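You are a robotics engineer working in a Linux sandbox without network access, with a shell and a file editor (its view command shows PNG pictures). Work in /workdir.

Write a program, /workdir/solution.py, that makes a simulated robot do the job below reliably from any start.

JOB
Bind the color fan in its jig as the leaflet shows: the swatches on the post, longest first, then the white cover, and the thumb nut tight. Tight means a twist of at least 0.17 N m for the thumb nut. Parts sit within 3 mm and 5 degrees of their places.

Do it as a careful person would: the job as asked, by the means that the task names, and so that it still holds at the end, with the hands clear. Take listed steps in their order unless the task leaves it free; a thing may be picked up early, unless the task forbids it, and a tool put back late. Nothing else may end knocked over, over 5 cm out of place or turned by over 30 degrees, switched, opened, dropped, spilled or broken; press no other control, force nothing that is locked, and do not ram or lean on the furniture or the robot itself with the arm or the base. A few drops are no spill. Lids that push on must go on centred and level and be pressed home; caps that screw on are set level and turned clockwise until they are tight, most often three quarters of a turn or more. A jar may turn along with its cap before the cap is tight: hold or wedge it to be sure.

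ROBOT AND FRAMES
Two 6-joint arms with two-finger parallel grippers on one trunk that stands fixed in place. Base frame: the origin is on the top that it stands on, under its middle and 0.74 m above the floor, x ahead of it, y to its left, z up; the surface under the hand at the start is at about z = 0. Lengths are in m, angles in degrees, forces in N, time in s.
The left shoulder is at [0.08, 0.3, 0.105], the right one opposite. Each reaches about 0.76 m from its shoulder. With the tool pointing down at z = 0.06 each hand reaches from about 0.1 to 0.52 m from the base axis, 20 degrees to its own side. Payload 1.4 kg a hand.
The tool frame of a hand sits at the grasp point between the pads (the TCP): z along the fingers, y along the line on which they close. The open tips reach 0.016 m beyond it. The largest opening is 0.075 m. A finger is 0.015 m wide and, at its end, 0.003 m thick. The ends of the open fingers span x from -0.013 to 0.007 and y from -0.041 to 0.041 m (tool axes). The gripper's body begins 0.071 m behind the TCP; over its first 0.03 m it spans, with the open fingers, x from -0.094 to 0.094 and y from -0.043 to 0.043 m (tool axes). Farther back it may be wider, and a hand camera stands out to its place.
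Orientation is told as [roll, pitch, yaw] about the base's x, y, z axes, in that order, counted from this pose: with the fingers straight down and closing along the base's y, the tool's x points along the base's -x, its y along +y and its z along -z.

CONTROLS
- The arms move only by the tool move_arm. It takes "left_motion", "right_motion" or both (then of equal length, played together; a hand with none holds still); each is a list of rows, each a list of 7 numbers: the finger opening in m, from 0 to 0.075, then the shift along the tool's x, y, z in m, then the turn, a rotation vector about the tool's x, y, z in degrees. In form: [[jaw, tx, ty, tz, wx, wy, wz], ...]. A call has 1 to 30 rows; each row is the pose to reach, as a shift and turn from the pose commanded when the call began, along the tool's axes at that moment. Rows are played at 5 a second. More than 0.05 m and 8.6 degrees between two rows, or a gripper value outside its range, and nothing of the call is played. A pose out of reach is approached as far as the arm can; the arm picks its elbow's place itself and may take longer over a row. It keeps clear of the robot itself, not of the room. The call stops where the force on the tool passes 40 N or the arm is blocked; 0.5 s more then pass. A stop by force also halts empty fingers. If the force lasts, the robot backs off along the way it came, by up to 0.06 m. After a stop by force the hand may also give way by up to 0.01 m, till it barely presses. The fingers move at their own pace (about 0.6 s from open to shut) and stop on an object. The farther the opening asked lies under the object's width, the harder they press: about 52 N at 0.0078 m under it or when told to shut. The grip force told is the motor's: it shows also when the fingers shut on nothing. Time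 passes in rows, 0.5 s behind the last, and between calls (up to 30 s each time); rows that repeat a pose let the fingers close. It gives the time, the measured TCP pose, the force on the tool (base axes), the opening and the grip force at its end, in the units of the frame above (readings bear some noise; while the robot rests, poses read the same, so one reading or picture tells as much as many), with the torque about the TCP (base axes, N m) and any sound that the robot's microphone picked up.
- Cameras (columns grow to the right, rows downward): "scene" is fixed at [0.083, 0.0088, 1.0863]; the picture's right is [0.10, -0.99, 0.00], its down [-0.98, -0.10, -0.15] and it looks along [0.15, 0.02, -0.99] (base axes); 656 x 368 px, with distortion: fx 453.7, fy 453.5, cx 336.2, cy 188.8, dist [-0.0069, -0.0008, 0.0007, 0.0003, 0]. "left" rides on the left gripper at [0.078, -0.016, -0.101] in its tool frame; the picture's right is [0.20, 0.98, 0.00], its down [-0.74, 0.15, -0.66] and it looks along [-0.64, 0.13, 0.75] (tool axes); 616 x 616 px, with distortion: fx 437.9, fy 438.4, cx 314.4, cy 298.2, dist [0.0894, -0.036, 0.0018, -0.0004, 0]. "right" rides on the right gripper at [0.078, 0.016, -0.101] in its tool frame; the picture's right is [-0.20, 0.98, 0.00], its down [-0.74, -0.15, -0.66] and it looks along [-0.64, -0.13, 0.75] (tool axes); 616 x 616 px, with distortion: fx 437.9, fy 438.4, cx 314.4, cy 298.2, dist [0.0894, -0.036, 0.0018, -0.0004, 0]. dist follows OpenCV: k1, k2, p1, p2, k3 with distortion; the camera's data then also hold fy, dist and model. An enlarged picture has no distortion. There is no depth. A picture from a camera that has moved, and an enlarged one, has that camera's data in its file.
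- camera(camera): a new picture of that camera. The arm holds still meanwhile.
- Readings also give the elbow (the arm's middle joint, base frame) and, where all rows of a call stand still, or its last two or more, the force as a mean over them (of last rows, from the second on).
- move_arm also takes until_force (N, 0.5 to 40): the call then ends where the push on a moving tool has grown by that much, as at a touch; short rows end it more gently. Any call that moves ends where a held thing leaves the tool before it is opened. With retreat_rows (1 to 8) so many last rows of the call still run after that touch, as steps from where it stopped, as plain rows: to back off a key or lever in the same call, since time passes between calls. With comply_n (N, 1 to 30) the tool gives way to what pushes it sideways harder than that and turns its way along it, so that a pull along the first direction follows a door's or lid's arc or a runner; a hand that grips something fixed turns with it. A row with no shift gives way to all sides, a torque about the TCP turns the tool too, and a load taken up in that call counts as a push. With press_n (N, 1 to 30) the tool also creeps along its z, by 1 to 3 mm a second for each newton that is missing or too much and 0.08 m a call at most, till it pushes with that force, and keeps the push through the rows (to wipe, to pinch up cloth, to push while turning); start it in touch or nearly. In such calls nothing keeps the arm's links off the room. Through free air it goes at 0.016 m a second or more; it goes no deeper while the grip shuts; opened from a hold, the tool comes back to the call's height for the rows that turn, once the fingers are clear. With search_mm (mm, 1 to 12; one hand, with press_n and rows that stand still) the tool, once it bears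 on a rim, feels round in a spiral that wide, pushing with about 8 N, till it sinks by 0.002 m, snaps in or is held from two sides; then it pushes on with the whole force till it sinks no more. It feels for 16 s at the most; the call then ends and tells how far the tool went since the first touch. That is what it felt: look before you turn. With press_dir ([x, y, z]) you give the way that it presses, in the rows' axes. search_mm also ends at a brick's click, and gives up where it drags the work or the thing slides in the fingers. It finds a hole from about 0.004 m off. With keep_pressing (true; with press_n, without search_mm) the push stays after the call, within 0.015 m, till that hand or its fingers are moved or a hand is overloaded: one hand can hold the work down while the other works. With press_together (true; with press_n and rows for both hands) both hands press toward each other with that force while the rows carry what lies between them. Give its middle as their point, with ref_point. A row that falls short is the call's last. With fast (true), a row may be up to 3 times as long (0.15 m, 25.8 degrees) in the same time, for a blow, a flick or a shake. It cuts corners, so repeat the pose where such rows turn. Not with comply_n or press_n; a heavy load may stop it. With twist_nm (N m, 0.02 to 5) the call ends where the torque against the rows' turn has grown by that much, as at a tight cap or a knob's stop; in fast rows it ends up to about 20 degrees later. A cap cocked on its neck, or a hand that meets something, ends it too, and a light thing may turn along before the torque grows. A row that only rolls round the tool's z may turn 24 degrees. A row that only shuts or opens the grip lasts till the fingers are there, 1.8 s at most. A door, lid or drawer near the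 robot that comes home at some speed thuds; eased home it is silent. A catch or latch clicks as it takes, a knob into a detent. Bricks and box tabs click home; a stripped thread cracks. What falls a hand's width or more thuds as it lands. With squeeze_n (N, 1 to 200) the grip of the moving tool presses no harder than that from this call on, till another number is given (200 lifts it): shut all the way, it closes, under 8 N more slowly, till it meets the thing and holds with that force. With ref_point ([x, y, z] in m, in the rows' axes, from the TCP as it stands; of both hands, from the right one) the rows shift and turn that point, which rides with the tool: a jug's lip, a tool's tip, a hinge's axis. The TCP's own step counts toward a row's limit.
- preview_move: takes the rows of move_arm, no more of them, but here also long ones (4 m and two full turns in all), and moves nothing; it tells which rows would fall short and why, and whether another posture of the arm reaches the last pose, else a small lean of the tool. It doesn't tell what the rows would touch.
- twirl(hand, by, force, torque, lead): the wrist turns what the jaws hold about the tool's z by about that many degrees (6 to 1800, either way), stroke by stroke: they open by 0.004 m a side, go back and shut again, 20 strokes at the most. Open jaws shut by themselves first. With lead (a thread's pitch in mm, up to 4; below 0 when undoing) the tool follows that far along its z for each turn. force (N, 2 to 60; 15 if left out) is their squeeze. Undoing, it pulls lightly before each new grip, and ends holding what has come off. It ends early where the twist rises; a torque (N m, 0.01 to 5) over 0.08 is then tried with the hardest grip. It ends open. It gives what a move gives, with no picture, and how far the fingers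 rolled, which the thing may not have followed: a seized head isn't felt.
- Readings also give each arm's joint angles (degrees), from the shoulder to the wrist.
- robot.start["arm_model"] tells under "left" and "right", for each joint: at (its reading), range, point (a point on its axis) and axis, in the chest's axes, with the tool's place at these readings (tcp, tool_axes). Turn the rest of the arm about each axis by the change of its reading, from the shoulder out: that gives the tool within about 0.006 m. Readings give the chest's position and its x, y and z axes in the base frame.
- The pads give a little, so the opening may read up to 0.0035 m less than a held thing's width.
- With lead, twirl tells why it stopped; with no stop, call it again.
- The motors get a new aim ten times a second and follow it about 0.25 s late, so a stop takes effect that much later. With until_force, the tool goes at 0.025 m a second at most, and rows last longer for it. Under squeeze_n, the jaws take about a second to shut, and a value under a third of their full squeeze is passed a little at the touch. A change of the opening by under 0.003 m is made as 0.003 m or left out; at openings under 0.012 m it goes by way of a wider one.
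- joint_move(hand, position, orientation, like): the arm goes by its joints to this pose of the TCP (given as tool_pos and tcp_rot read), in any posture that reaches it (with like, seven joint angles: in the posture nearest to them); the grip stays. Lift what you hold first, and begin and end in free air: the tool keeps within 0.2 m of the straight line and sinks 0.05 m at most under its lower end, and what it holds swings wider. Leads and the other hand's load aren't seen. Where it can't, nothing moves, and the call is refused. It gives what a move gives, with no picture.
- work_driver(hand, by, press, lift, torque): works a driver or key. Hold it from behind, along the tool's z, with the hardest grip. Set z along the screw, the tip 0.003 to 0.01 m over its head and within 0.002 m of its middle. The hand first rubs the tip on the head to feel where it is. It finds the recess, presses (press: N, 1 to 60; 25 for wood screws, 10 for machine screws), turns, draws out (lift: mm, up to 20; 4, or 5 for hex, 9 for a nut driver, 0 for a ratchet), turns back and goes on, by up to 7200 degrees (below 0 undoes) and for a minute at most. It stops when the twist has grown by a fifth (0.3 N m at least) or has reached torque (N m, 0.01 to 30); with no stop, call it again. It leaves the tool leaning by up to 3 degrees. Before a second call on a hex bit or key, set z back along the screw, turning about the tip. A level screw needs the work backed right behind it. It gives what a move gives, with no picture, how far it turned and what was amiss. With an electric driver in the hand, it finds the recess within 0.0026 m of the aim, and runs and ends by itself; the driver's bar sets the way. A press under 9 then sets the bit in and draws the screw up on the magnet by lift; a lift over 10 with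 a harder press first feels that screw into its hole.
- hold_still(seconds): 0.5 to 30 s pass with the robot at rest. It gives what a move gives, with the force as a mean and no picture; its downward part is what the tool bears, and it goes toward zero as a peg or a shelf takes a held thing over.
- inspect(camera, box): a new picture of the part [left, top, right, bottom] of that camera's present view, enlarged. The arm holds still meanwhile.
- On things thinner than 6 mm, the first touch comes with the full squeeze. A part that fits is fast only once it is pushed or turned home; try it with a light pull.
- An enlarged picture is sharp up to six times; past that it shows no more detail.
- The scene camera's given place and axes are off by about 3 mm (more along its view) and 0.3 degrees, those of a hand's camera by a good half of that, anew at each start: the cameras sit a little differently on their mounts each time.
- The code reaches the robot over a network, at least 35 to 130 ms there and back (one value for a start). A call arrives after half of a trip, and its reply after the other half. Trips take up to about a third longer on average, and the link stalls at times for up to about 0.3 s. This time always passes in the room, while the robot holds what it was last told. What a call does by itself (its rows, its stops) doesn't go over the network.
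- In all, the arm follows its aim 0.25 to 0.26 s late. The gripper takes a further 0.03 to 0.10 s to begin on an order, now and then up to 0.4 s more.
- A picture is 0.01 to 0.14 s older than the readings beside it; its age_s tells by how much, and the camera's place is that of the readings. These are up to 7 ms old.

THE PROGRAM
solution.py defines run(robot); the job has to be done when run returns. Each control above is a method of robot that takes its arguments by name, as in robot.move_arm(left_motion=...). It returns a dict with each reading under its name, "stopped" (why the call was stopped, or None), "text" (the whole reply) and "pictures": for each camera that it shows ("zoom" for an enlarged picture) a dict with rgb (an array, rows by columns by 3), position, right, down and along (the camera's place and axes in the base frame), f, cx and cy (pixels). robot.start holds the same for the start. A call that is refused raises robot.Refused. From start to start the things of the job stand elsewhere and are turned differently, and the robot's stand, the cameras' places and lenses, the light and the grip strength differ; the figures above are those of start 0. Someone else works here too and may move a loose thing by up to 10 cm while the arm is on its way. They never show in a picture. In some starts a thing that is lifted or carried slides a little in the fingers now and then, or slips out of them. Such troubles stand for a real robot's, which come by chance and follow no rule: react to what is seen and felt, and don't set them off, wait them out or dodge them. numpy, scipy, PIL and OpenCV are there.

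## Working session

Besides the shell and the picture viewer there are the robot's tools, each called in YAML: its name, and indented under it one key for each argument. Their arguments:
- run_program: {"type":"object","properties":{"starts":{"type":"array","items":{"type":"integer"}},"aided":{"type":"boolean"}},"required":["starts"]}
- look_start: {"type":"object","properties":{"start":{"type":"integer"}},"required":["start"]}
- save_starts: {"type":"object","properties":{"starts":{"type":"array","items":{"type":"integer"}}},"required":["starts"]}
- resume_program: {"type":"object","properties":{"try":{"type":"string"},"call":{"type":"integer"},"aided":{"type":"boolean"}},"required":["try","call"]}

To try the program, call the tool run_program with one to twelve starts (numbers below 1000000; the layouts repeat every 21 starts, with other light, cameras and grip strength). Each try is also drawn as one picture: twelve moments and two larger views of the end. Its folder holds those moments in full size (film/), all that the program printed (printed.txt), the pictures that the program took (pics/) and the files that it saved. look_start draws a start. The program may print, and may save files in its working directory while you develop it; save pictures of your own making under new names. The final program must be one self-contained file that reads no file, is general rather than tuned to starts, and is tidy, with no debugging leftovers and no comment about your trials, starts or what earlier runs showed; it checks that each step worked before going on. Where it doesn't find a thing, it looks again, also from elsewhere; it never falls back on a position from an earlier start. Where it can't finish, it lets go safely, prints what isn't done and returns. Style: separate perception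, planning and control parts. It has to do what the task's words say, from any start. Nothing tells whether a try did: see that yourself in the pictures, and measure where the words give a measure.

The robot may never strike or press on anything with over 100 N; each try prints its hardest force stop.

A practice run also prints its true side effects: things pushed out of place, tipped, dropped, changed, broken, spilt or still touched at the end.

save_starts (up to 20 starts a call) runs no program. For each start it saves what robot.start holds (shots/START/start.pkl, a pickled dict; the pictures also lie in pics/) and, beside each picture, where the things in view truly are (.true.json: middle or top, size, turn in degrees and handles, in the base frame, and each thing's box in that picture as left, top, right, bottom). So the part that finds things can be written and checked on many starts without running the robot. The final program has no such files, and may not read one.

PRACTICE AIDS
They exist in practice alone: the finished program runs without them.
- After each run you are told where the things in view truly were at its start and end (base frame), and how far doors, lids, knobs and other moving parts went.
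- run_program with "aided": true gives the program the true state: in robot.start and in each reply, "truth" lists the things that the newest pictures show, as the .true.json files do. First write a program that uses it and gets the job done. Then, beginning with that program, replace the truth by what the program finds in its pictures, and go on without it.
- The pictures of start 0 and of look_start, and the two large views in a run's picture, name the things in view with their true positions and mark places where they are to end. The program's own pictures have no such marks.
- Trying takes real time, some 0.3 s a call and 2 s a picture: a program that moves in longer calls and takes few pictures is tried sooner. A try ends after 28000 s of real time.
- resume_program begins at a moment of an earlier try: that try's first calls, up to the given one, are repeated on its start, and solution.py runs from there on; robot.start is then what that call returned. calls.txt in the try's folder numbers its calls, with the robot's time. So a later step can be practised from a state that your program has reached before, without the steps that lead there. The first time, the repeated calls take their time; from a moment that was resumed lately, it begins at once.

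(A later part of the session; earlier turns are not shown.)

```bash
cd /workdir; cat dev/p4_arm.py dev/p5_plan.py
```

```text
# --------------------------------------------------------------------------------------
# Planning: the arm
# --------------------------------------------------------------------------------------

JOINTS = [0, 1, 3, 4, 5, 6]

# The robot keeps the axis of an arm's base out of these spheres round the hand: x, y, z, radius.
GUARD = np.array([(-0.020, 0, -0.055, 0.128), (0.060, 0, -0.040, 0.099)]
                 + [(x, y, z, 0.101) for x, z in ((-0.045, -0.07), (-0.04, -0.11)) for y in (-0.03, 0.03)]
                 + [(-0.010, y, -0.050, 0.096) for y in (-0.03, 0.03)])
SHOULDER_HEIGHT = 0.105
STRETCHED = 30  # with the elbow straighter than this, the joints' friction reads as a large force on the tool


class Arm:
    """Kinematics of one arm, and a running estimate of how it differs from its readings.

    `errors` holds six joint offsets (radians), two factors for the sag under the arm's own
    weight, and the shift of the arm's base against the frame in which the things are mapped.
    """

    def __init__(self, model, chest):
        self.reference = np.radians(np.array(model["at"])[JOINTS])
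        self.limits = np.radians(np.array(model["range"])[JOINTS])
        self.limits[2, 0] = np.radians(STRETCHED)
        self.points = np.array(model["point"])[JOINTS] + chest
        self.axes = unit(np.array(model["axis"])[JOINTS])
        self.tool = frame(Rotation.from_matrix(np.array(model["tool_axes"]).T).as_matrix(),
                          np.array(model["tcp"]) + chest)
        self.base = self.points[0] * [1, 1, 0]
        self.forget()

    def forget(self):
        """Go back to what is known of such an arm before it has been watched."""
        self.errors = np.r_[np.radians([0, -0.8, 0, -0.8, 0, 0, 0.1, 0.5]), 0, 0, 0]
        self.doubt = np.diag(np.r_[np.radians([1, 1, 1.2, 2, 2.5, 3, 0.05, 0.3]),
                                   0.007, 0.007, 0.002] ** 2)

    def chain(self, angles):
        """Tool poses, joint points and joint axes for rows of joint angles."""
        angles = np.atleast_2d(angles)
        pose = np.tile(np.eye(4), (len(angles), 1, 1))
        points, axes = np.zeros((2, len(angles), 6, 3))
        for j, (point, axis) in enumerate(zip(self.points, self.axes)):
            axes[:, j] = pose[:, :3, :3] @ axis
            points[:, j] = pose[:, :3, :3] @ point + pose[:, :3, 3]
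            joint = np.tile(np.eye(4), (len(angles), 1, 1))
            turned = np.outer(angles[:, j] - self.reference[j], axis)
            joint[:, :3, :3] = Rotation.from_rotvec(turned).as_matrix()
            joint[:, :3, 3] = point - joint[:, :3, :3] @ point
            pose = pose @ joint
        return pose @ self.tool, points, axes

    def bend(self, angles, errors):
        """By how much the links are turned further than the motors read."""
        tool, points, axes = self.chain(angles)
        gripper = tool[:, :3, 3] - 0.11 * tool[:, :3, 2]
        hand = [(4.4, points[:, 4]), (8.8, gripper)]
        links = [(11.8, points[:, 1:3].mean(1)), (9.8, points[:, 2:4].mean(1))]
        bend = np.tile(errors[:6], (len(tool), 1))
        for j, factor, weights in ((1, errors[6], links + hand), (3, errors[7], hand)):
            torque = sum(np.cross(at - points[:, j], -newtons * Z) for newtons, at in weights)
            bend[:, j] += factor * np.sum(torque * axes[:, j], 1)
        return bend

    def posture(self, angles, errors=None):
        """True tool poses and joint points for rows of motor angles."""
        errors = self.errors if errors is None else errors
        tool, points, _ = self.chain(np.atleast_2d(angles) + self.bend(angles, errors))
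        return shift(*errors[8:]) @ tool, points + errors[8:]

    def true_pose(self, angles, read, errors=None):
        return self.posture(angles, errors)[0][0] @ inverse(self.chain(angles)[0][0]) @ read

    def bodies(self, angles):
        """Convex bodies, in the map's frame, that cover the arm."""
        tool, points = self.posture(angles)
        cube = 0.042 * box_corners((-1, 1), (-1, 1), (-1, 1))
        links = [np.vstack([a + cube, b + cube]) for a, b in zip(points[0], points[0, 1:])]
        hand = [box_corners((-0.10, 0.012), (-0.07, 0.07), (-0.17, TIP)),
                box_corners((0, 0.105), (-0.035, 0.035), (-0.13, -0.09))]
        return links + [carry(tool[0], body) for body in hand]

    def solve(self, poses):
        """Motor angles for true tool poses, and the room to the nearest joint limit in degrees."""
        goals = shift(*-self.errors[8:]) @ np.array(poses).reshape(-1, 4, 4)
        angles = self.first_guess(goals)
        for _ in range(14):
            tool, points, axes = self.chain(angles)
            twist = Rotation.from_matrix(goals[:, :3, :3] @ tool[:, :3, :3].transpose(0, 2, 1))
            miss = np.c_[goals[:, :3, 3] - tool[:, :3, 3], 0.2 * twist.as_rotvec()]
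            rates = np.concatenate([np.cross(axes, tool[:, None, :3, 3] - points), 0.2 * axes], 2)
            step = np.linalg.solve(rates @ rates.transpose(0, 2, 1) + 1e-5 * np.eye(6),
                                   rates @ miss[..., None])[..., 0]
            angles += step * 0.5 / np.maximum(np.abs(step).max(1, keepdims=True), 0.5)
        angles[:, 5] = np.radians(wrap(np.degrees(angles[:, 5])))
        angles -= self.bend(angles, self.errors)
        room = np.degrees(np.minimum(angles - self.limits[:, 0], self.limits[:, 1] - angles).min(1))
        return angles, np.where(np.linalg.norm(miss, axis=1) < 3e-4, room, -90.0)

    def leeway(self, angles):
        """For rows of motor angles, how far the hand is from where the robot would stop it short of the base."""
        tools = self.chain(angles)[0]
        centres = GUARD[:, :3] @ tools[:, :3, :3].transpose(0, 2, 1) + tools[:, None, :3, 3] - self.base
        centres[..., 2] = np.maximum(centres[..., 2] - SHOULDER_HEIGHT, 0)
        return (np.linalg.norm(centres, axis=2) - GUARD[:, 3]).min(1)

    def first_guess(self, goals):
        wrist = goals[:, :3, 3] - 0.166 * goals[:, :3, 2] - self.base
        bearing = np.arctan2(wrist[:, 1], wrist[:, 0])
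        roll = np.arctan2(-goals[:, 1, 0], -goals[:, 0, 0]) - bearing
        angles = np.tile(np.radians([0.0, 20, 85, 65, 90, 0]), (len(goals), 1))
        angles[:, 0] = bearing * np.sign(self.axes[0, 2])
        angles[:, 5] = np.radians(wrap(np.degrees(roll))) * -np.sign(self.axes[0, 2])
        return angles

    def learn(self, angles, read, thing_in_tool, thing, covariance):
        """Refine `errors` from the sight of a thing whose pose is known within `covariance`."""
        def miss(errors):
            return to_step(inverse(thing) @ self.true_pose(angles, read, errors) @ thing_in_tool)

        now = miss(self.errors)
        slopes = np.array([miss(self.errors + 1e-5 * s) - now for s in np.eye(11)]).T / 1e-5
        total = slopes @ self.doubt @ slopes.T + covariance + spread(0.0012, 0.35, 0.35)
        if now @ np.linalg.solve(total, now) > 60:
            return
        gain = self.doubt @ slopes.T @ np.linalg.inv(total)
        self.errors = self.errors - gain @ now
        self.doubt = self.doubt - gain @ slopes @ self.doubt


# --------------------------------------------------------------------------------------
# Planning: grasps, places and routes
# --------------------------------------------------------------------------------------

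Box = namedtuple("Box", "inverse half berth skin")  # berth: the gap that is liked round its rounded skin
Grasp = namedtuple("Grasp", "pose cost")            # the tool's pose in the part's frame
Plan = namedtuple("Plan", "side grasp spot")        # no spot: the part goes onto the post

FOLDED = np.radians([0.0, -12, 112, 78, 90, 0])
PARKED = FOLDED + np.radians([-90, 0, 0, 0, 0, 0])
REACHING = np.radians([0.0, 10, 88, 80, 90, 0])     # here a swatch in the hand can swing past the arm's base
OUTWARD = np.radians(-40)                           # beyond this bearing the room is unknown: swing folded
INWARD = np.radians(35)                             # beyond this one the folded arm nears the trunk
HOVER = 0.072                                       # the fingertips' height over the table, on the way
ABOVE_POST = POST_TOP + 0.012
LONGEST_STROKE = 180
TURNING_PITCHES = (-35, -20, 0, 20, 40)             # the hand's leans for turning a fallen nut
TURNING_BERTH = 0.02                                # leaning so far, its body comes down among the things


def lookouts(bearings, rolls, shoulder=-28, elbow=105):
    """Hands and postures from which to look round; the hand is high, and near its shoulder unless told otherwise."""
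    return [(side, np.radians([bearing, shoulder, elbow, 84, 90, roll]))
            for side, bearing, roll in itertools.product(("left", "right"), bearings, rolls)]


SURVEY = lookouts((45, 0, -45), (0,))
SEARCH = lookouts((45, 0, -45), (-90, 0, 90)) + lookouts((22, -22, -67), (-90, 0, 90)) \
    + lookouts((30, 0, -30), (-50, 0, 50), 5, 60)


def box(pose, xs, ys, zs, berth=0.003, skin=0.0):
    limits = np.array([xs, ys, zs], float)
    return Box(inverse(pose @ shift(*limits.mean(1))), np.ptp(limits, axis=1) / 2, berth, skin)


def part_box(part, pose):
    return box(pose, (-part.back, part.length - part.back), (-part.width / 2, part.width / 2), (0, part.height))


def opening_for(part):
    return part.width + 0.016


def hand_spheres(gap):
    """Rows of x, y, z and radius, in the tool's frame, that fill the hand."""
    rows = [(x, y, -0.084, 0.027) for x in (-0.076, -0.044, -0.012) for y in (-0.03, 0, 0.03)]
    rows += [(-0.044, 0, z, 0.045) for z in (-0.12, -0.16)]
    rows += [(0.085, y, -0.109, 0.028) for y in (-0.016, 0.016)] + [(0.04, 0, -0.115, 0.025)]
    for z in (0.0145, 0.011, 0.006, 0.0, -0.008, -0.018, -0.03, -0.045, -0.06):
        x0, x1, thick = (np.interp(-z, -FINGER[:, 0], FINGER[:, k]) for k in (1, 2, 3))
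        for x in np.linspace(x0 + thick / 2, x1 - thick / 2, 4):
            rows += [(x, side * (gap + thick) / 2, z, thick / 2) for side in (-1, 1)]
    return np.array(rows)


def grasp_pose(x, heading, pitch, roll, depth):
    """The tool with its fingertips at x of the part, the lowest of them `depth` under it.

    With no heading the camera is on the side of the hole; pitch lowers the camera.
    """
    rotation = turn(Z, heading) @ turn(Y, -pitch) @ turn(X, roll) @ FINGERS_DOWN
    lowest = carry(rotation, box_corners(FINGER[0, 1:3], (0,), (0,)))[:, 2].min()
    return shift(x, 0, -depth - lowest) @ rotation @ shift(z=-TIP)


def grasps_of(part, for_post, shallow=False):
    """Ways to hold a part. Those for the post keep the hole in view and the hand nearly upright.

    Shallow ones do not reach under the part. The cover needs them: its seat is just under the post's step.
    """
    if part is NUT:
        leans = [(0, 0)] if for_post else itertools.product((-25, 0, 15, 30, 40, 45), (-14, 0, 14))
        return [Grasp(grasp_pose(0, heading, pitch, roll, -part.foot), abs(pitch) / 20 + abs(roll) / 10)
                for pitch, roll in leans for heading in range(0, 360, 10)]
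    pitches = np.arange(-20, 41, 10) if for_post else (-40, -35, *range(-30, 41, 10))
    places = np.arange(0, 0.056, 0.005) if for_post else np.arange(-0.010, part.length - part.back - 0.008, 0.005)
    depths = (0.0,) if shallow or (for_post and part is COVER) else (0.0025, 0.0)
    grasps = []
    for heading, pitch, roll, x, depth in itertools.product(
            (0, 180), pitches, (0,) if for_post else (-14, 0, 14), places, depths):
        if depth or not roll:
            cost = (pitch / 25) ** 2 + abs(roll) / 5 + abs(x - (0.035 if heading else 0.015)) / 0.04
            grasps.append(Grasp(grasp_pose(x, heading, pitch, roll, depth), cost + (not depth)))
    return grasps


def fetching_grasps(part, pose):
    """Ways to hold a part only to move it.

    The hand rolls most of the way with a swatch that lies rolled, or the squeeze would stand it on its edge.
    The lower of the open fingers then comes down as far as the swatch's lower edge.
    """
    roll = 0.0 if part is NUT else np.degrees(np.arcsin(pose[2, 1]))
    slant = np.clip(roll, -10, 10)
    finger, edge = np.abs(np.sin(np.radians([roll - slant, roll]))) * (opening_for(part) + 0.006, part.width) / 2
    rolled = turn(X, -slant) @ shift(z=finger - edge)
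    grasps = [Grasp(rolled @ grasp.pose, grasp.cost) for grasp in grasps_of(part, False)]
    return [grasp for grasp in grasps if abs(grasp.pose[2, 1]) < np.sin(np.radians(15))]


NUT_GRASP = grasp_pose(0, 0, 0, 0, -NUT.foot)


def across_wheel(place, pitch, depth=0.0047):
    """The pitched tool with the lowest corner of its fingertips under a level pose at the wheel's middle."""
    return place @ grasp_pose(0.0065 * np.sin(np.radians(pitch)), 0, pitch, 0, depth)


def depth_of(part, grasp, opened_by=0.0):
    """How far the fingertips reach under a part that is held in this pose."""
    half = part.width / 2 + opened_by
    return -carry(grasp, box_corners(FINGER[0, 1:3], (-half, half), (TIP,)))[:, 2].min()


def letting_go(part, grasp):
    """The tool's pose over a part's place in which the opening fingertips stay just clear of what lies below."""
    return shift(z=max(0.0, depth_of(part, grasp, 0.011) + 0.0005)) @ grasp


def raised(angles, degrees):
    """Joint angles with the whole arm tipped up at the shoulder."""
    return angles - np.radians([0, degrees, 0, 0, 0, 0])


def distances(points, obstacle):
    """Signed distances from points to a box."""
    beyond = np.abs(carry(obstacle.inverse, points)) - obstacle.half
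    return np.linalg.norm(np.maximum(beyond, 0), axis=-1) + np.minimum(beyond.max(-1), 0) - obstacle.skin


class Planner:
    """Chooses grasps and routes that keep the arms off the things on the map."""

    def __init__(self, world, arms):
        self.world, self.arms = world, arms
        self.failures = []  # parts with the plans that did not work out

    def obstacles(self, side, without=None):
        world, origin = self.world, np.eye(4)
        boxes = [box(origin, (-2, 2), (-2, 2), (-1, 0)), box(origin, (-0.06, 0.06), (-0.06, 0.06), (0, 1))]
        for name, arm in self.arms.items():
            radius, top = (0.05, SHOULDER_HEIGHT) if name == side else (0.125, 0.4)
            boxes.append(box(shift(*arm.base), (0, 0), (0, 0), (0, top), skin=radius))
        if world.leaflet is not None:
            board = world.leaflet @ turn(Y, np.degrees(np.arctan2(*LEAFLET_TOP)))
            half = LEAFLET_WIDTH / 2
            boxes.append(box(board, (0, 0.1), (-half, half), (0, np.hypot(*LEAFLET_TOP)), 0.025))
        if world.jig is not None:
            rim = POCKET_Y + 0.007
            boxes += [box(world.jig, PLATE_X, (-PLATE_Y, PLATE_Y), (0, PLATE_TOP)),
                      box(world.jig, np.add(POCKET_X, (-0.007, 0.007)), (-rim, rim), (0, SWATCHES[0].seat))]
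            boxes += [box(world.jig @ shift(*at), (-radius, radius), (-radius, radius), (0, top))
                      for at, radius, top in [(0 * Z, POST_RADIUS, POST_TOP)]
                      + [(pin, PIN_RADIUS, PIN_TOP) for pin in PINS]]
            boxes += [part_box(part, world.jig @ shift(z=part.seat)) for part in world.stack]
        for part, pose in world.rests.items():
            for x in part.length / 2 - part.back + np.array([-RAIL_OFFSET, RAIL_OFFSET]):
                boxes.append(box(pose, (x - RAIL_WIDTH / 2, x + RAIL_WIDTH / 2), (-0.036, 0.036), (-RAIL_TOP, 0)))
        return boxes + [part_box(part, pose) for part, pose in world.loose.items() if part is not without]

    def clearances(self, side, angles, spheres, boxes):
        """The gap between the arm and each box, for each row of joint angles."""
        tools, joints = self.arms[side].posture(angles)
        shares = np.linspace(0, 1, 5)[:, None]
        forearm = joints[:, None, 2] * (1 - shares) + joints[:, None, 3] * shares
        hand = spheres[:, :3] @ tools[:, :3, :3].transpose(0, 2, 1) + tools[:, None, :3, 3]
        centres = np.concatenate([hand, forearm, joints[:, 4:5]], 1)
        radii = np.r_[spheres[:, 3], np.full(6, 0.05)]
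        return np.array([(distances(centres, obstacle) - radii).min(1) for obstacle in boxes]).T

    def costs(self, side, part, tools, rise=0.015, berth=0.0):
        """How awkward it is to work at each tool pose and to rise from it; infinite where it can't be."""
        arm = self.arms[side]
        angles, room = arm.solve(tools)
        room = np.minimum(room, arm.solve(shift(z=rise) @ tools)[1])
        costs = np.full(len(tools), np.inf)
        leeway = arm.leeway(angles)
        reached = (room > 3.5) & (leeway > 0.003)
        if reached.any():
            boxes = self.obstacles(side, part)
            spheres = np.vstack([hand_spheres(part.width), hand_spheres(opening_for(part))])
            gaps = self.clearances(side, angles[reached], spheres, boxes)
            berths = np.array([boxes[0].berth] + [max(obstacle.berth, berth) for obstacle in boxes[1:]])
            elbow = np.degrees(angles[reached, 2])
            strains = [3 - room[reached] / 4, 200 * (0.018 - leeway[reached]), (48 - elbow) / 3, (elbow - 132) / 4]
            total = 250 * np.clip(berths - gaps, 0, None).sum(1) + np.clip(strains, 0, None).sum(0)
            costs[reached] = np.where(gaps.min(1) > -0.001, total, np.inf)
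        return costs

    def costs_at_post(self, side, part, grasps):
        costs = np.array([grasp.cost for grasp in grasps])
        if part is NUT:
            first, angle = self.nut_stroke(side)
            nut = self.world.loose[NUT]
            if self.world.is_on_post(NUT, nut):
                start = self.world.jig @ turn(Z, first) @ NUT_GRASP
                costs = costs + [gap_between(start, nut @ grasp.pose)[1] / 10 for grasp in grasps]
            return costs + (LONGEST_STROKE / angle if angle >= 60 else np.inf)
        seats = np.array([self.world.jig @ shift(z=part.seat) @ letting_go(part, g.pose) for g in grasps])
        return costs + self.costs(side, part, seats, ABOVE_POST - part.seat)

    def distrust(self, side, part, grasps):
        """Further costs for grasps that are like those that have failed."""
        poses = np.array([grasp.pose for grasp in grasps])
        costs = np.zeros(len(poses))
        for failed_part, plan in self.failures:
            if failed_part is part and plan.side == side:
                unlike = (poses - plan.grasp.pose) / (0.4, 0.4, 0.4, 0.02)
                costs += np.exp(-0.5 * np.sum(unlike ** 2, (1, 2)))
        return costs

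    def choose(self, part):
        """The best way to bring a part to the post: at once, or by way of a spot on the table."""
        pose = self.world.loose[part]
        if has_fallen(part, pose):
            return self.righting()
        grasps = grasps_of(part, True, self.world.is_on_post(part, pose))
        at_post = {side: self.costs_at_post(side, part, grasps) + self.distrust(side, part, grasps)
                   for side in self.arms}
        cost, side, grasp = self.cheapest(part, pose, grasps, at_post)
        plans = [(cost, Plan(side, grasp, None))] if np.isfinite(cost) else []
        if plans and (cost < 7 or self.world.is_on_post(part, pose)):
            return plans[0][1]
        fetches = fetching_grasps(part, pose)
        tools = pose @ np.array([grasp.pose for grasp in fetches])
        at_start = {side: self.costs(side, part, tools) + self.distrust(side, part, fetches)
                    + [grasp.cost for grasp in fetches] for side in self.arms}
        for spot in self.free_spots(part):
            onward = self.cheapest(part, spot, grasps, at_post)[0]
            if np.isfinite(onward):
                cost, side, grasp = self.cheapest(part, spot, fetches, at_start, setting_down=True)
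                if np.isfinite(cost):
                    plans.append((cost + onward + 3 * gap_between(pose, spot)[0], Plan(side, grasp, spot)))
                    if len(plans) >= 12:
                        break
        return min(plans, key=lambda plan: plan[0])[1] if plans else None

    def righting(self):
        """The best way to bring the fallen nut nearer to upright.

        The hand takes it leaning one way and sets it down leaning the other way, which makes a quarter
        turn. Where the hand cannot lean enough, the nut only goes to a place where it can.
        """
        nut = self.world.loose[NUT]
        along_axis = flat(carry(nut, middle_of(NUT)), np.degrees(np.arctan2(nut[1, 2], nut[0, 2])))
        depth = 0.0047 if lean_of(nut) > 135 else 0.007
        poses = [turn(Z, spin) @ inverse(nut) @ across_wheel(along_axis @ turn(Z, yaw), pitch, depth)
                 for spin in range(0, 360, 15) for yaw in (0, 180) for pitch in TURNING_PITCHES]
        tools, grasps = nut @ np.array(poses), [Grasp(pose, 0) for pose in poses]
        plans = []
        for side in self.arms:
            place, cost = self.turning_place(side)
            costs = cost + self.costs(side, NUT, tools, berth=TURNING_BERTH) + 5 * np.abs(tools[:, 2, 1]) \
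                + 3 * self.distrust(side, NUT, grasps)
            for i, pitch in itertools.product(np.flatnonzero(np.isfinite(costs)), TURNING_PITCHES):
                spot = grounded(NUT, across_wheel(place, pitch) @ inverse(grasps[i].pose))
                final = round(lean_of(at_rest(NUT, spot)))
                if -6 < lean_of(spot) - final < (16 if final else 31):
                    plans.append((costs[i] + (final + lean_of(spot)) / 20, Plan(side, grasps[i], spot)))
        return min(plans, key=lambda plan: plan[0])[1] if plans else None

    def turning_place(self, side):
        """The best free place for the nut's wheel at which a hand can lean fully both ways, and its cost."""
        places = [shift(z=middle_of(NUT)[2]) @ spot for spot in self.free_spots(NUT)]
        if not places:
            return None, np.inf
        costs = [5 * gap_between(place, self.world.jig)[0] for place in places]
        for pitch in (min(TURNING_PITCHES), max(TURNING_PITCHES)):
            tools = np.array([across_wheel(place, pitch, 0.007) for place in places])
            costs = costs + self.costs(side, NUT, tools, berth=TURNING_BERTH)
        return places[costs.argmin()], costs.min()

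    def cost_of_taking(self, part, plan):
        return self.costs(plan.side, part, [self.world.loose[part] @ plan.grasp.pose])[0]

    def cheapest(self, part, pose, grasps, other_costs, setting_down=False):
        """The hand and grasp with the least cost at `pose` and at the other end of the way."""
        best = (np.inf, None, None)
        for side, others in other_costs.items():
            usable = [i for i in np.argsort(others)[:120] if np.isfinite(others[i])]
            if usable:
                tools = [letting_go(part, grasps[i].pose) if setting_down else grasps[i].pose for i in usable]
                costs = others[usable] + self.costs(side, part, pose @ np.array(tools))
                if costs.min() < best[0]:
                    best = (costs.min(), side, grasps[usable[costs.argmin()]])
        return best

    def free_spots(self, part):
        """Poses on the bare table between the things, those near the jig and in line with it first."""
        world = self.world
        known = [arm.base for arm in self.arms.values()] + [world.jig[:3, 3]]
        known += [pose[:3, 3] for pose in world.rests.values()]
        if world.leaflet is not None:
            known += list(carry(world.leaflet, leaflet_body()))
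        hull = cv2.convexHull(np.array(known, np.float32)[:, :2].copy())
        boxes = [obstacle for side in self.arms for obstacle in self.obstacles(side, part)[1:]]
        rim = rim_of(part, 0.012)[0]
        yaws = yaw_of(world.jig) + (np.arange(0, 360, 30) if part is NUT else np.arange(-90, 91, 30))
        spots = np.array([flat((x, y, 0), yaw) for x in np.arange(0.14, 0.6, 0.03)
                          for y in np.arange(-0.6, 0.6, 0.03) for yaw in yaws])
        outlines = rim @ spots[:, :3, :3].transpose(0, 2, 1) + spots[:, None, :3, 3] + 0.002 * Z
        free = np.min([distances(outlines, obstacle).min(1) for obstacle in boxes], 0) > 0.025
        spots = [spot for spot, outline in zip(spots[free], outlines[free])
                 if all(cv2.pointPolygonTest(hull, point[:2].tolist(), False) > 0 for point in outline[::3])]
        return sorted(spots, key=lambda spot: gap_between(spot, world.jig)[0] + gap_between(spot, world.jig)[1] / 900)

    def suits_post(self, side, part, held):
        """Whether a part can go onto the post as it now lies in the fingers."""
        grasp = inverse(held)
        if part is NUT:
            return lean_of(grasp @ FINGERS_DOWN) < 12
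        return depth_of(part, grasp) < 0.009 and np.isfinite(self.costs_at_post(side, part, [Grasp(grasp, 0)])[0])

    def spots_for(self, side, part, held, near):
        """Where a hand can set down what it holds, the best first: on free spots near a pose, or where it was."""
        spots = sorted(self.free_spots(part), key=lambda spot: gap_between(spot, near)[0]) + [self.world.loose[part]]
        costs = self.costs(side, part, np.array(spots) @ letting_go(part, inverse(held)))
        return [spots[i] for i in np.argsort(np.maximum(costs, 2), kind="stable") if np.isfinite(costs[i])]

    def jig_view(self, side, height):
        """Joint angles from which a hand's camera has the post and an end of the jig in view."""
        grasps = grasps_of(COVER, True)
        grasp = grasps[self.costs_at_post(side, COVER, grasps).argmin()]
        return self.hover(side, self.world.jig @ shift(z=POST_TOP) @ grasp.pose, height)

    def part_view(self, side, tool):
        """Joint angles over a grasp; a leaning hand is drawn back, to keep the part in its camera's view."""
        return self.hover(side, shift(*-0.04 * tool[:2, 2]) @ tool)

    def nut_stroke(self, side):
        """The longest clockwise stroke of a hand at the nut on the post: its first heading and its angle."""
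        headings = np.arange(360, 0, -10)
        tools = np.array([self.world.jig @ flat(NUT.seat * Z, heading) @ NUT_GRASP for heading in headings])
        free = np.tile(self.costs(side, NUT, tools, ABOVE_POST - NUT.seat) < 1.5, 2)
        counts = [np.argmin(free[first:]) for first in range(len(headings))]
        angle = 10 * (max(counts) - 1)
        spare = max(0, angle - LONGEST_STROKE)
        return headings[np.argmax(counts)] - spare / 2, angle - spare

    def is_roomy(self, side, angles, spheres):
        return self.clearances(side, angles, spheres, self.obstacles(side)).min() > 0.03

    def hover(self, side, tool, height=HOVER):
        """Joint angles over a tool pose; what is out of reach straight up is made up by the shoulder."""
        arm = self.arms[side]
        rise = max(height - carry(tool, TIP * Z)[2], 0.01)
        shares = np.linspace(1, 0, 6)
        angles, room = arm.solve([shift(z=share * rise) @ tool for share in shares])
        room = np.minimum(room, (np.degrees(angles[:, 2]) - STRETCHED) / 6)
        best = np.argmax(np.minimum(room, 2) + 1e-3 * shares)
        angles[best, 1] -= (1 - shares[best]) * rise / np.hypot(*(tool[:2, 3] - arm.base[:2]))
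        return angles[best]

    def route(self, side, start, goal, spheres, carried=None):
        """Joint angles to pass through on the best clear way by higher postures. None if there is none."""
        boxes = self.obstacles(side, carried)
        needed = np.minimum(self.clearances(side, [start, goal], spheres, boxes).min(0) - 0.002, 0.02)
        liked = 2.5 * np.array([obstacle.berth for obstacle in boxes])
        stops = [start, goal] + [raised(end, degrees) for end in (start, goal) for degrees in (5, 12, 25)]
        stops += [np.r_[np.clip(end[0], OUTWARD, INWARD), REACHING[1:5], end[5]] for end in (start, goal) if carried]
        first_folded = len(stops)
        stops += [raised(np.r_[bearing, FOLDED[1:5], end[5]], degrees) for end in (start, goal)
                  for bearing in (end[0], np.clip(end[0], OUTWARD, INWARD)) for degrees in (0, 20)]
        lengths = np.abs(np.array(stops)[:, None] - stops).max(2)

        def toll(a, b):
            """What a leg costs beyond its length for passing close by things; infinite if it is not clear."""
            bearings = stops[a][0], stops[b][0]
            unmapped = self.world.jig is None or min(bearings) < OUTWARD
            if unmapped and np.ptp(bearings) > 0.01 and min(a, b) < first_folded:
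                return np.inf
            path = np.linspace(stops[a], stops[b], int(lengths[a, b] / 0.03) + 2)
            gaps = self.clearances(side, path, spheres, boxes)
            shortfall = np.clip(liked - gaps, 0, None).sum(1).mean()
            return 250 * shortfall * lengths[a, b] if (gaps > needed).all() else np.inf

        queue, reached = [(0, 0, [0], True)], set()
        while queue:
            estimate, cost, way, is_tolled = heapq.heappop(queue)
            if way[-1] in reached or estimate == np.inf:
                continue
            if not is_tolled:
                extra = toll(*way[-2:])
                heapq.heappush(queue, (estimate + extra, cost + extra, way, True))
            elif way[-1] == 1:
                return [stops[i] for i in way[1:]]
            else:
                reached.add(way[-1])
                for i, further in enumerate(cost + lengths[way[-1]] + 0.1):
                    heapq.heappush(queue, (further + lengths[i, 1], further, way + [i], False))
        return None
```

```bash
cd /workdir; cat dev/p6_hand.py
```

```text
# --------------------------------------------------------------------------------------
# Control: one hand
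# --------------------------------------------------------------------------------------

PUSH = 0.012  # a command this much deeper makes the soft arm push with about 6 N


class Trouble(Exception):
    """A step did not work out."""


class Hand:
    """Moves one hand in the frame of the map and takes its pictures."""

    def __init__(self, robot, side, readings):
        self.robot, self.side, self.readings = robot, side, readings
        self.arm = Arm(robot.start["arm_model"][side], np.array(robot.start["chest position"]))
        self.mount = inverse(self.read) @ Picture(robot.start["pictures"][side]).pose
        self.aim = self.read    # the pose last commanded
        self.lead = 0.0         # by how much that lay above the tool, when last in free air
        self.jaw = WIDE_OPEN
        self.part = None        # the part between the fingers
        self.held = None        # its pose in the tool's frame
        self.free_twists = []   # the twists read while the nut ran freely
        self.calibrated = False

    def reading(self, name):
        return self.readings[f"{self.side}_{name}"]

    @property
    def read(self):
        """The tool's pose as the motors tell it."""
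        rotation = Rotation.from_euler("xyz", self.reading("tcp_rot"), degrees=True)
        return frame(rotation.as_matrix(), self.reading("tool_pos")) @ FINGERS_DOWN

    @property
    def angles(self):
        return np.radians(np.array(self.reading("joint angles"))[JOINTS])

    @property
    def pose(self):
        """The best estimate of the tool's true pose."""
        return self.arm.true_pose(self.angles, self.read)

    @property
    def gap(self):
        return self.reading("finger_gap")

    @property
    def twist(self):
        """The torque against a clockwise turn, friction included."""
        return self.reading("wrist_torque")[2]

    def is_at(self, angles):
        return np.abs(self.angles - angles).max() < np.radians(6)

    def holds(self, part):
        return self.jaw == 0 and abs(self.gap - part.width) < 0.005

    def height_over(self, jig):
        """How high the held part is in the frame of the jig."""
        return (inverse(jig) @ self.pose @ self.held)[2, 3]

    def spheres(self):
        """Spheres that fill the hand and what it holds."""
        if self.part is None:
            return hand_spheres(self.jaw)
        points = carry(self.held, body_of(self.part))
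        return np.vstack([hand_spheres(self.gap), np.c_[points, np.full(len(points), 0.002)]])

    def play(self, poses, **options):
        """Command one pose of the motors' tool after the other. Tells whether a twist has ended that."""
        for first in range(0, len(poses), 30):
            chunk = poses[first:first + 30]
            steps = [to_step(inverse(self.aim) @ pose) for pose in chunk]
            rows = [[self.jaw, *step[:3].tolist(), *np.degrees(step[3:]).tolist()] for step in steps]
            try:
                reply = self.robot.move_arm(**{f"{self.side}_motion": rows}, **options)
            except self.robot.Refused as refusal:
                raise Trouble(f"a move was refused ({refusal})") from refusal
            self.readings.update({name: value for name, value in reply.items() if name != "pictures"})
            self.aim = self.read if reply["stopped"] or "out of reach" in reply["text"] else chunk[-1]
            if reply["stopped"] and "twist_nm" in options and "torque grew" in reply["stopped"]:
                return True
            if reply["stopped"]:
                raise Trouble(reply["stopped"])
        return False

    def line_to(self, aim, pace):
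        way, angle = gap_between(self.aim, aim)
        count = int(max(way / pace, angle / min(6.0, 400 * pace))) + 1
        return [blend(self.aim, aim, (i + 1) / count) for i in range(count)]

    def step_to(self, goal):
        """The step of the motors' tool that takes the true tool to `goal`."""
        angles, room = self.arm.solve([self.pose, goal])
        if room.min() < -60:
            return inverse(self.pose) @ goal
        here, there = self.arm.chain(angles)[0]
        return inverse(here) @ there

    def glide(self, goal, pace=0.008):
        """Go straight to a true pose, taking off any push that the hand still gives."""
        self.play(self.line_to(self.read @ self.step_to(goal), pace))

    def nudge(self, goal, pace=0.003):
        """From free air, go a little further to a true pose, keeping the lead that the joints' friction needs."""
        self.lead = (self.aim - self.read)[2, 3]
        self.play(self.line_to(self.aim @ self.step_to(goal), pace))

    def aim_anew(self, goal):
        """The command for a true pose, when the last nudge has been held up on its way down."""
        return shift(z=self.lead - (self.aim - self.read)[2, 3]) @ self.aim @ self.step_to(goal)

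    def ease(self):
        """Take the push off what holds the hand up."""
        self.play([self.aim_anew(self.pose)])

    def dab(self, goal, lift):
        """Lift the hand a little off what holds it up, and come down anew toward a true pose."""
        aim = self.aim_anew(goal)
        self.play([shift(z=lift) @ self.aim] + [shift(z=share * lift) @ aim for share in np.linspace(1, 0, 6)])

    def wriggle(self, goal, radius):
        """Push toward a true pose and stroke to and fro across it, so that a hole finds its way over an edge."""
        aim = self.aim_anew(goal)
        stroke = radius * np.array([0.7, 1, 0.3, -0.7, -1, -0.3])
        self.play([shift(*way * direction) @ aim for direction in circle(1.0, 3) for way in stroke] + [aim])

    def shove(self, direction):
        """Push sideways for a moment, and take most of the push off again."""
        aim = shift(z=-0.002) @ self.aim
        self.play([shift(*share * PUSH * direction) @ aim for share in (0.3, 0.5, 0.7, 0.85, 1, 1, 1, 1, 0.6, 0.25)])

    def arc(self, degrees, pace):
        """Commands that turn the held nut clockwise about its upright axis, beginning with the present one."""
        centre = shift(*(self.pose @ self.held)[:3, 3])
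        goals = [centre @ turn(Z, -angle) @ inverse(centre) @ self.pose
                 for angle in np.linspace(0, degrees, int(degrees / pace) + 2)]
        poses = self.arm.chain(self.arm.solve(goals)[0])[0]
        return list(self.aim @ inverse(poses[0]) @ poses)

    def come_back(self, path):
        """Let go of the nut and turn back over it along the commands that it has been turned by.

        Some of the push has to stay until then, or the hand may lift the fan out of its pocket.
        """
        self.set_jaw(opening_for(NUT))
        back = [shift(z=PUSH) @ aim for aim in path[::-2] + path[:1]]
        self.play(back + [blend(back[-1], path[0], 0.5), path[0]], fast=True)

    def screw(self, degrees, twist):
        """One stroke: push on the held nut and turn it, let go, and come back. Tells whether it met the twist."""
        path = self.arc(degrees, 7.5)
        self.play([shift(z=-share * PUSH) @ path[0] for share in (0.5, 1)])
        met = self.play([shift(z=-PUSH) @ aim for aim in path[1:]], twist_nm=twist)
        if met:
            done = np.argmin([gap_between(aim, self.aim)[1] for aim in path])
            path = [shift(z=PUSH / 4) @ aim for aim in path[:done + 1]]
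        else:
            self.free_twists.append(self.twist)
            self.play([shift(z=PUSH / 2) @ self.aim])
        self.come_back(path)
        return met

    def strain(self, degrees, twist):
        """A stroke in small steps, up to this twist beyond the friction. Gives the twist that was reached."""
        friction = max(0.08, np.median(self.free_twists)) if len(self.free_twists) > 2 else 0.12
        path, reached = self.arc(degrees, 4), [0.0]
        for aim in path[1:]:
            self.play([shift(z=-PUSH) @ aim] * 3)
            reached.append(self.twist - friction)
            if reached[-1] > twist or reached[-1] < max(reached) - 0.12:  # or the fingers slip
                break
        self.play([shift(z=PUSH / 2) @ self.aim])
        self.come_back(path[:len(reached)])
        return max(reached)

    def swing(self, route, pace=0.03):
        """Move through rows of joint angles."""
        path = []
        for start, end in zip([self.angles, *route], route):
            poses = self.arm.chain(np.linspace(start, end, 9))[0]
            way, angle = np.max([gap_between(a, b) for a, b in zip(poses, poses[1:])], 0) * 8
            count = int(max(way / pace, angle / 6.5)) + 1
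            path += list(self.arm.chain(np.linspace(start, end, count + 1)[1:])[0])
        self.aim = self.read
        offset = inverse(self.arm.chain(self.angles)[0][0]) @ self.read
        self.play([pose @ offset for pose in path])
        self.aim = self.read

    def set_jaw(self, opening):
        self.jaw = float(opening)
        if opening:
            self.part = None
        self.play([self.aim] * 3)

    def calibrate_mount(self):
        """Find from the sight of the fingertips where the camera truly sits."""
        reply = self.robot.inspect(camera=self.side, box=[150, 110, 480, 440])
        self.mount = measure_mount(Picture(reply["pictures"]["zoom"]), self.mount, self.gap)

    def learn(self, fit, pose, doubt=0):
        """Refine the arm's model from a fit of a thing whose true pose is known within `doubt`."""
        self.arm.learn(self.angles, self.read, inverse(self.pose) @ fit.pose, pose, fit.covariance + doubt)

    def look(self, region=None):
        """A picture, or an enlarged region of one, placed in the map and with the hand marked as hidden."""
        if region is None:
            picture = Picture(self.robot.camera(camera=self.side)["pictures"][self.side])
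        else:
            picture = Picture(self.robot.inspect(camera=self.side, box=region)["pictures"]["zoom"])
        picture.pose = self.pose @ self.mount
        picture.hidden = picture.covered_by([carry(inverse(self.mount), body)
                                             for body in gripper_bodies(self.gap)], 0.0015)
        return picture
```

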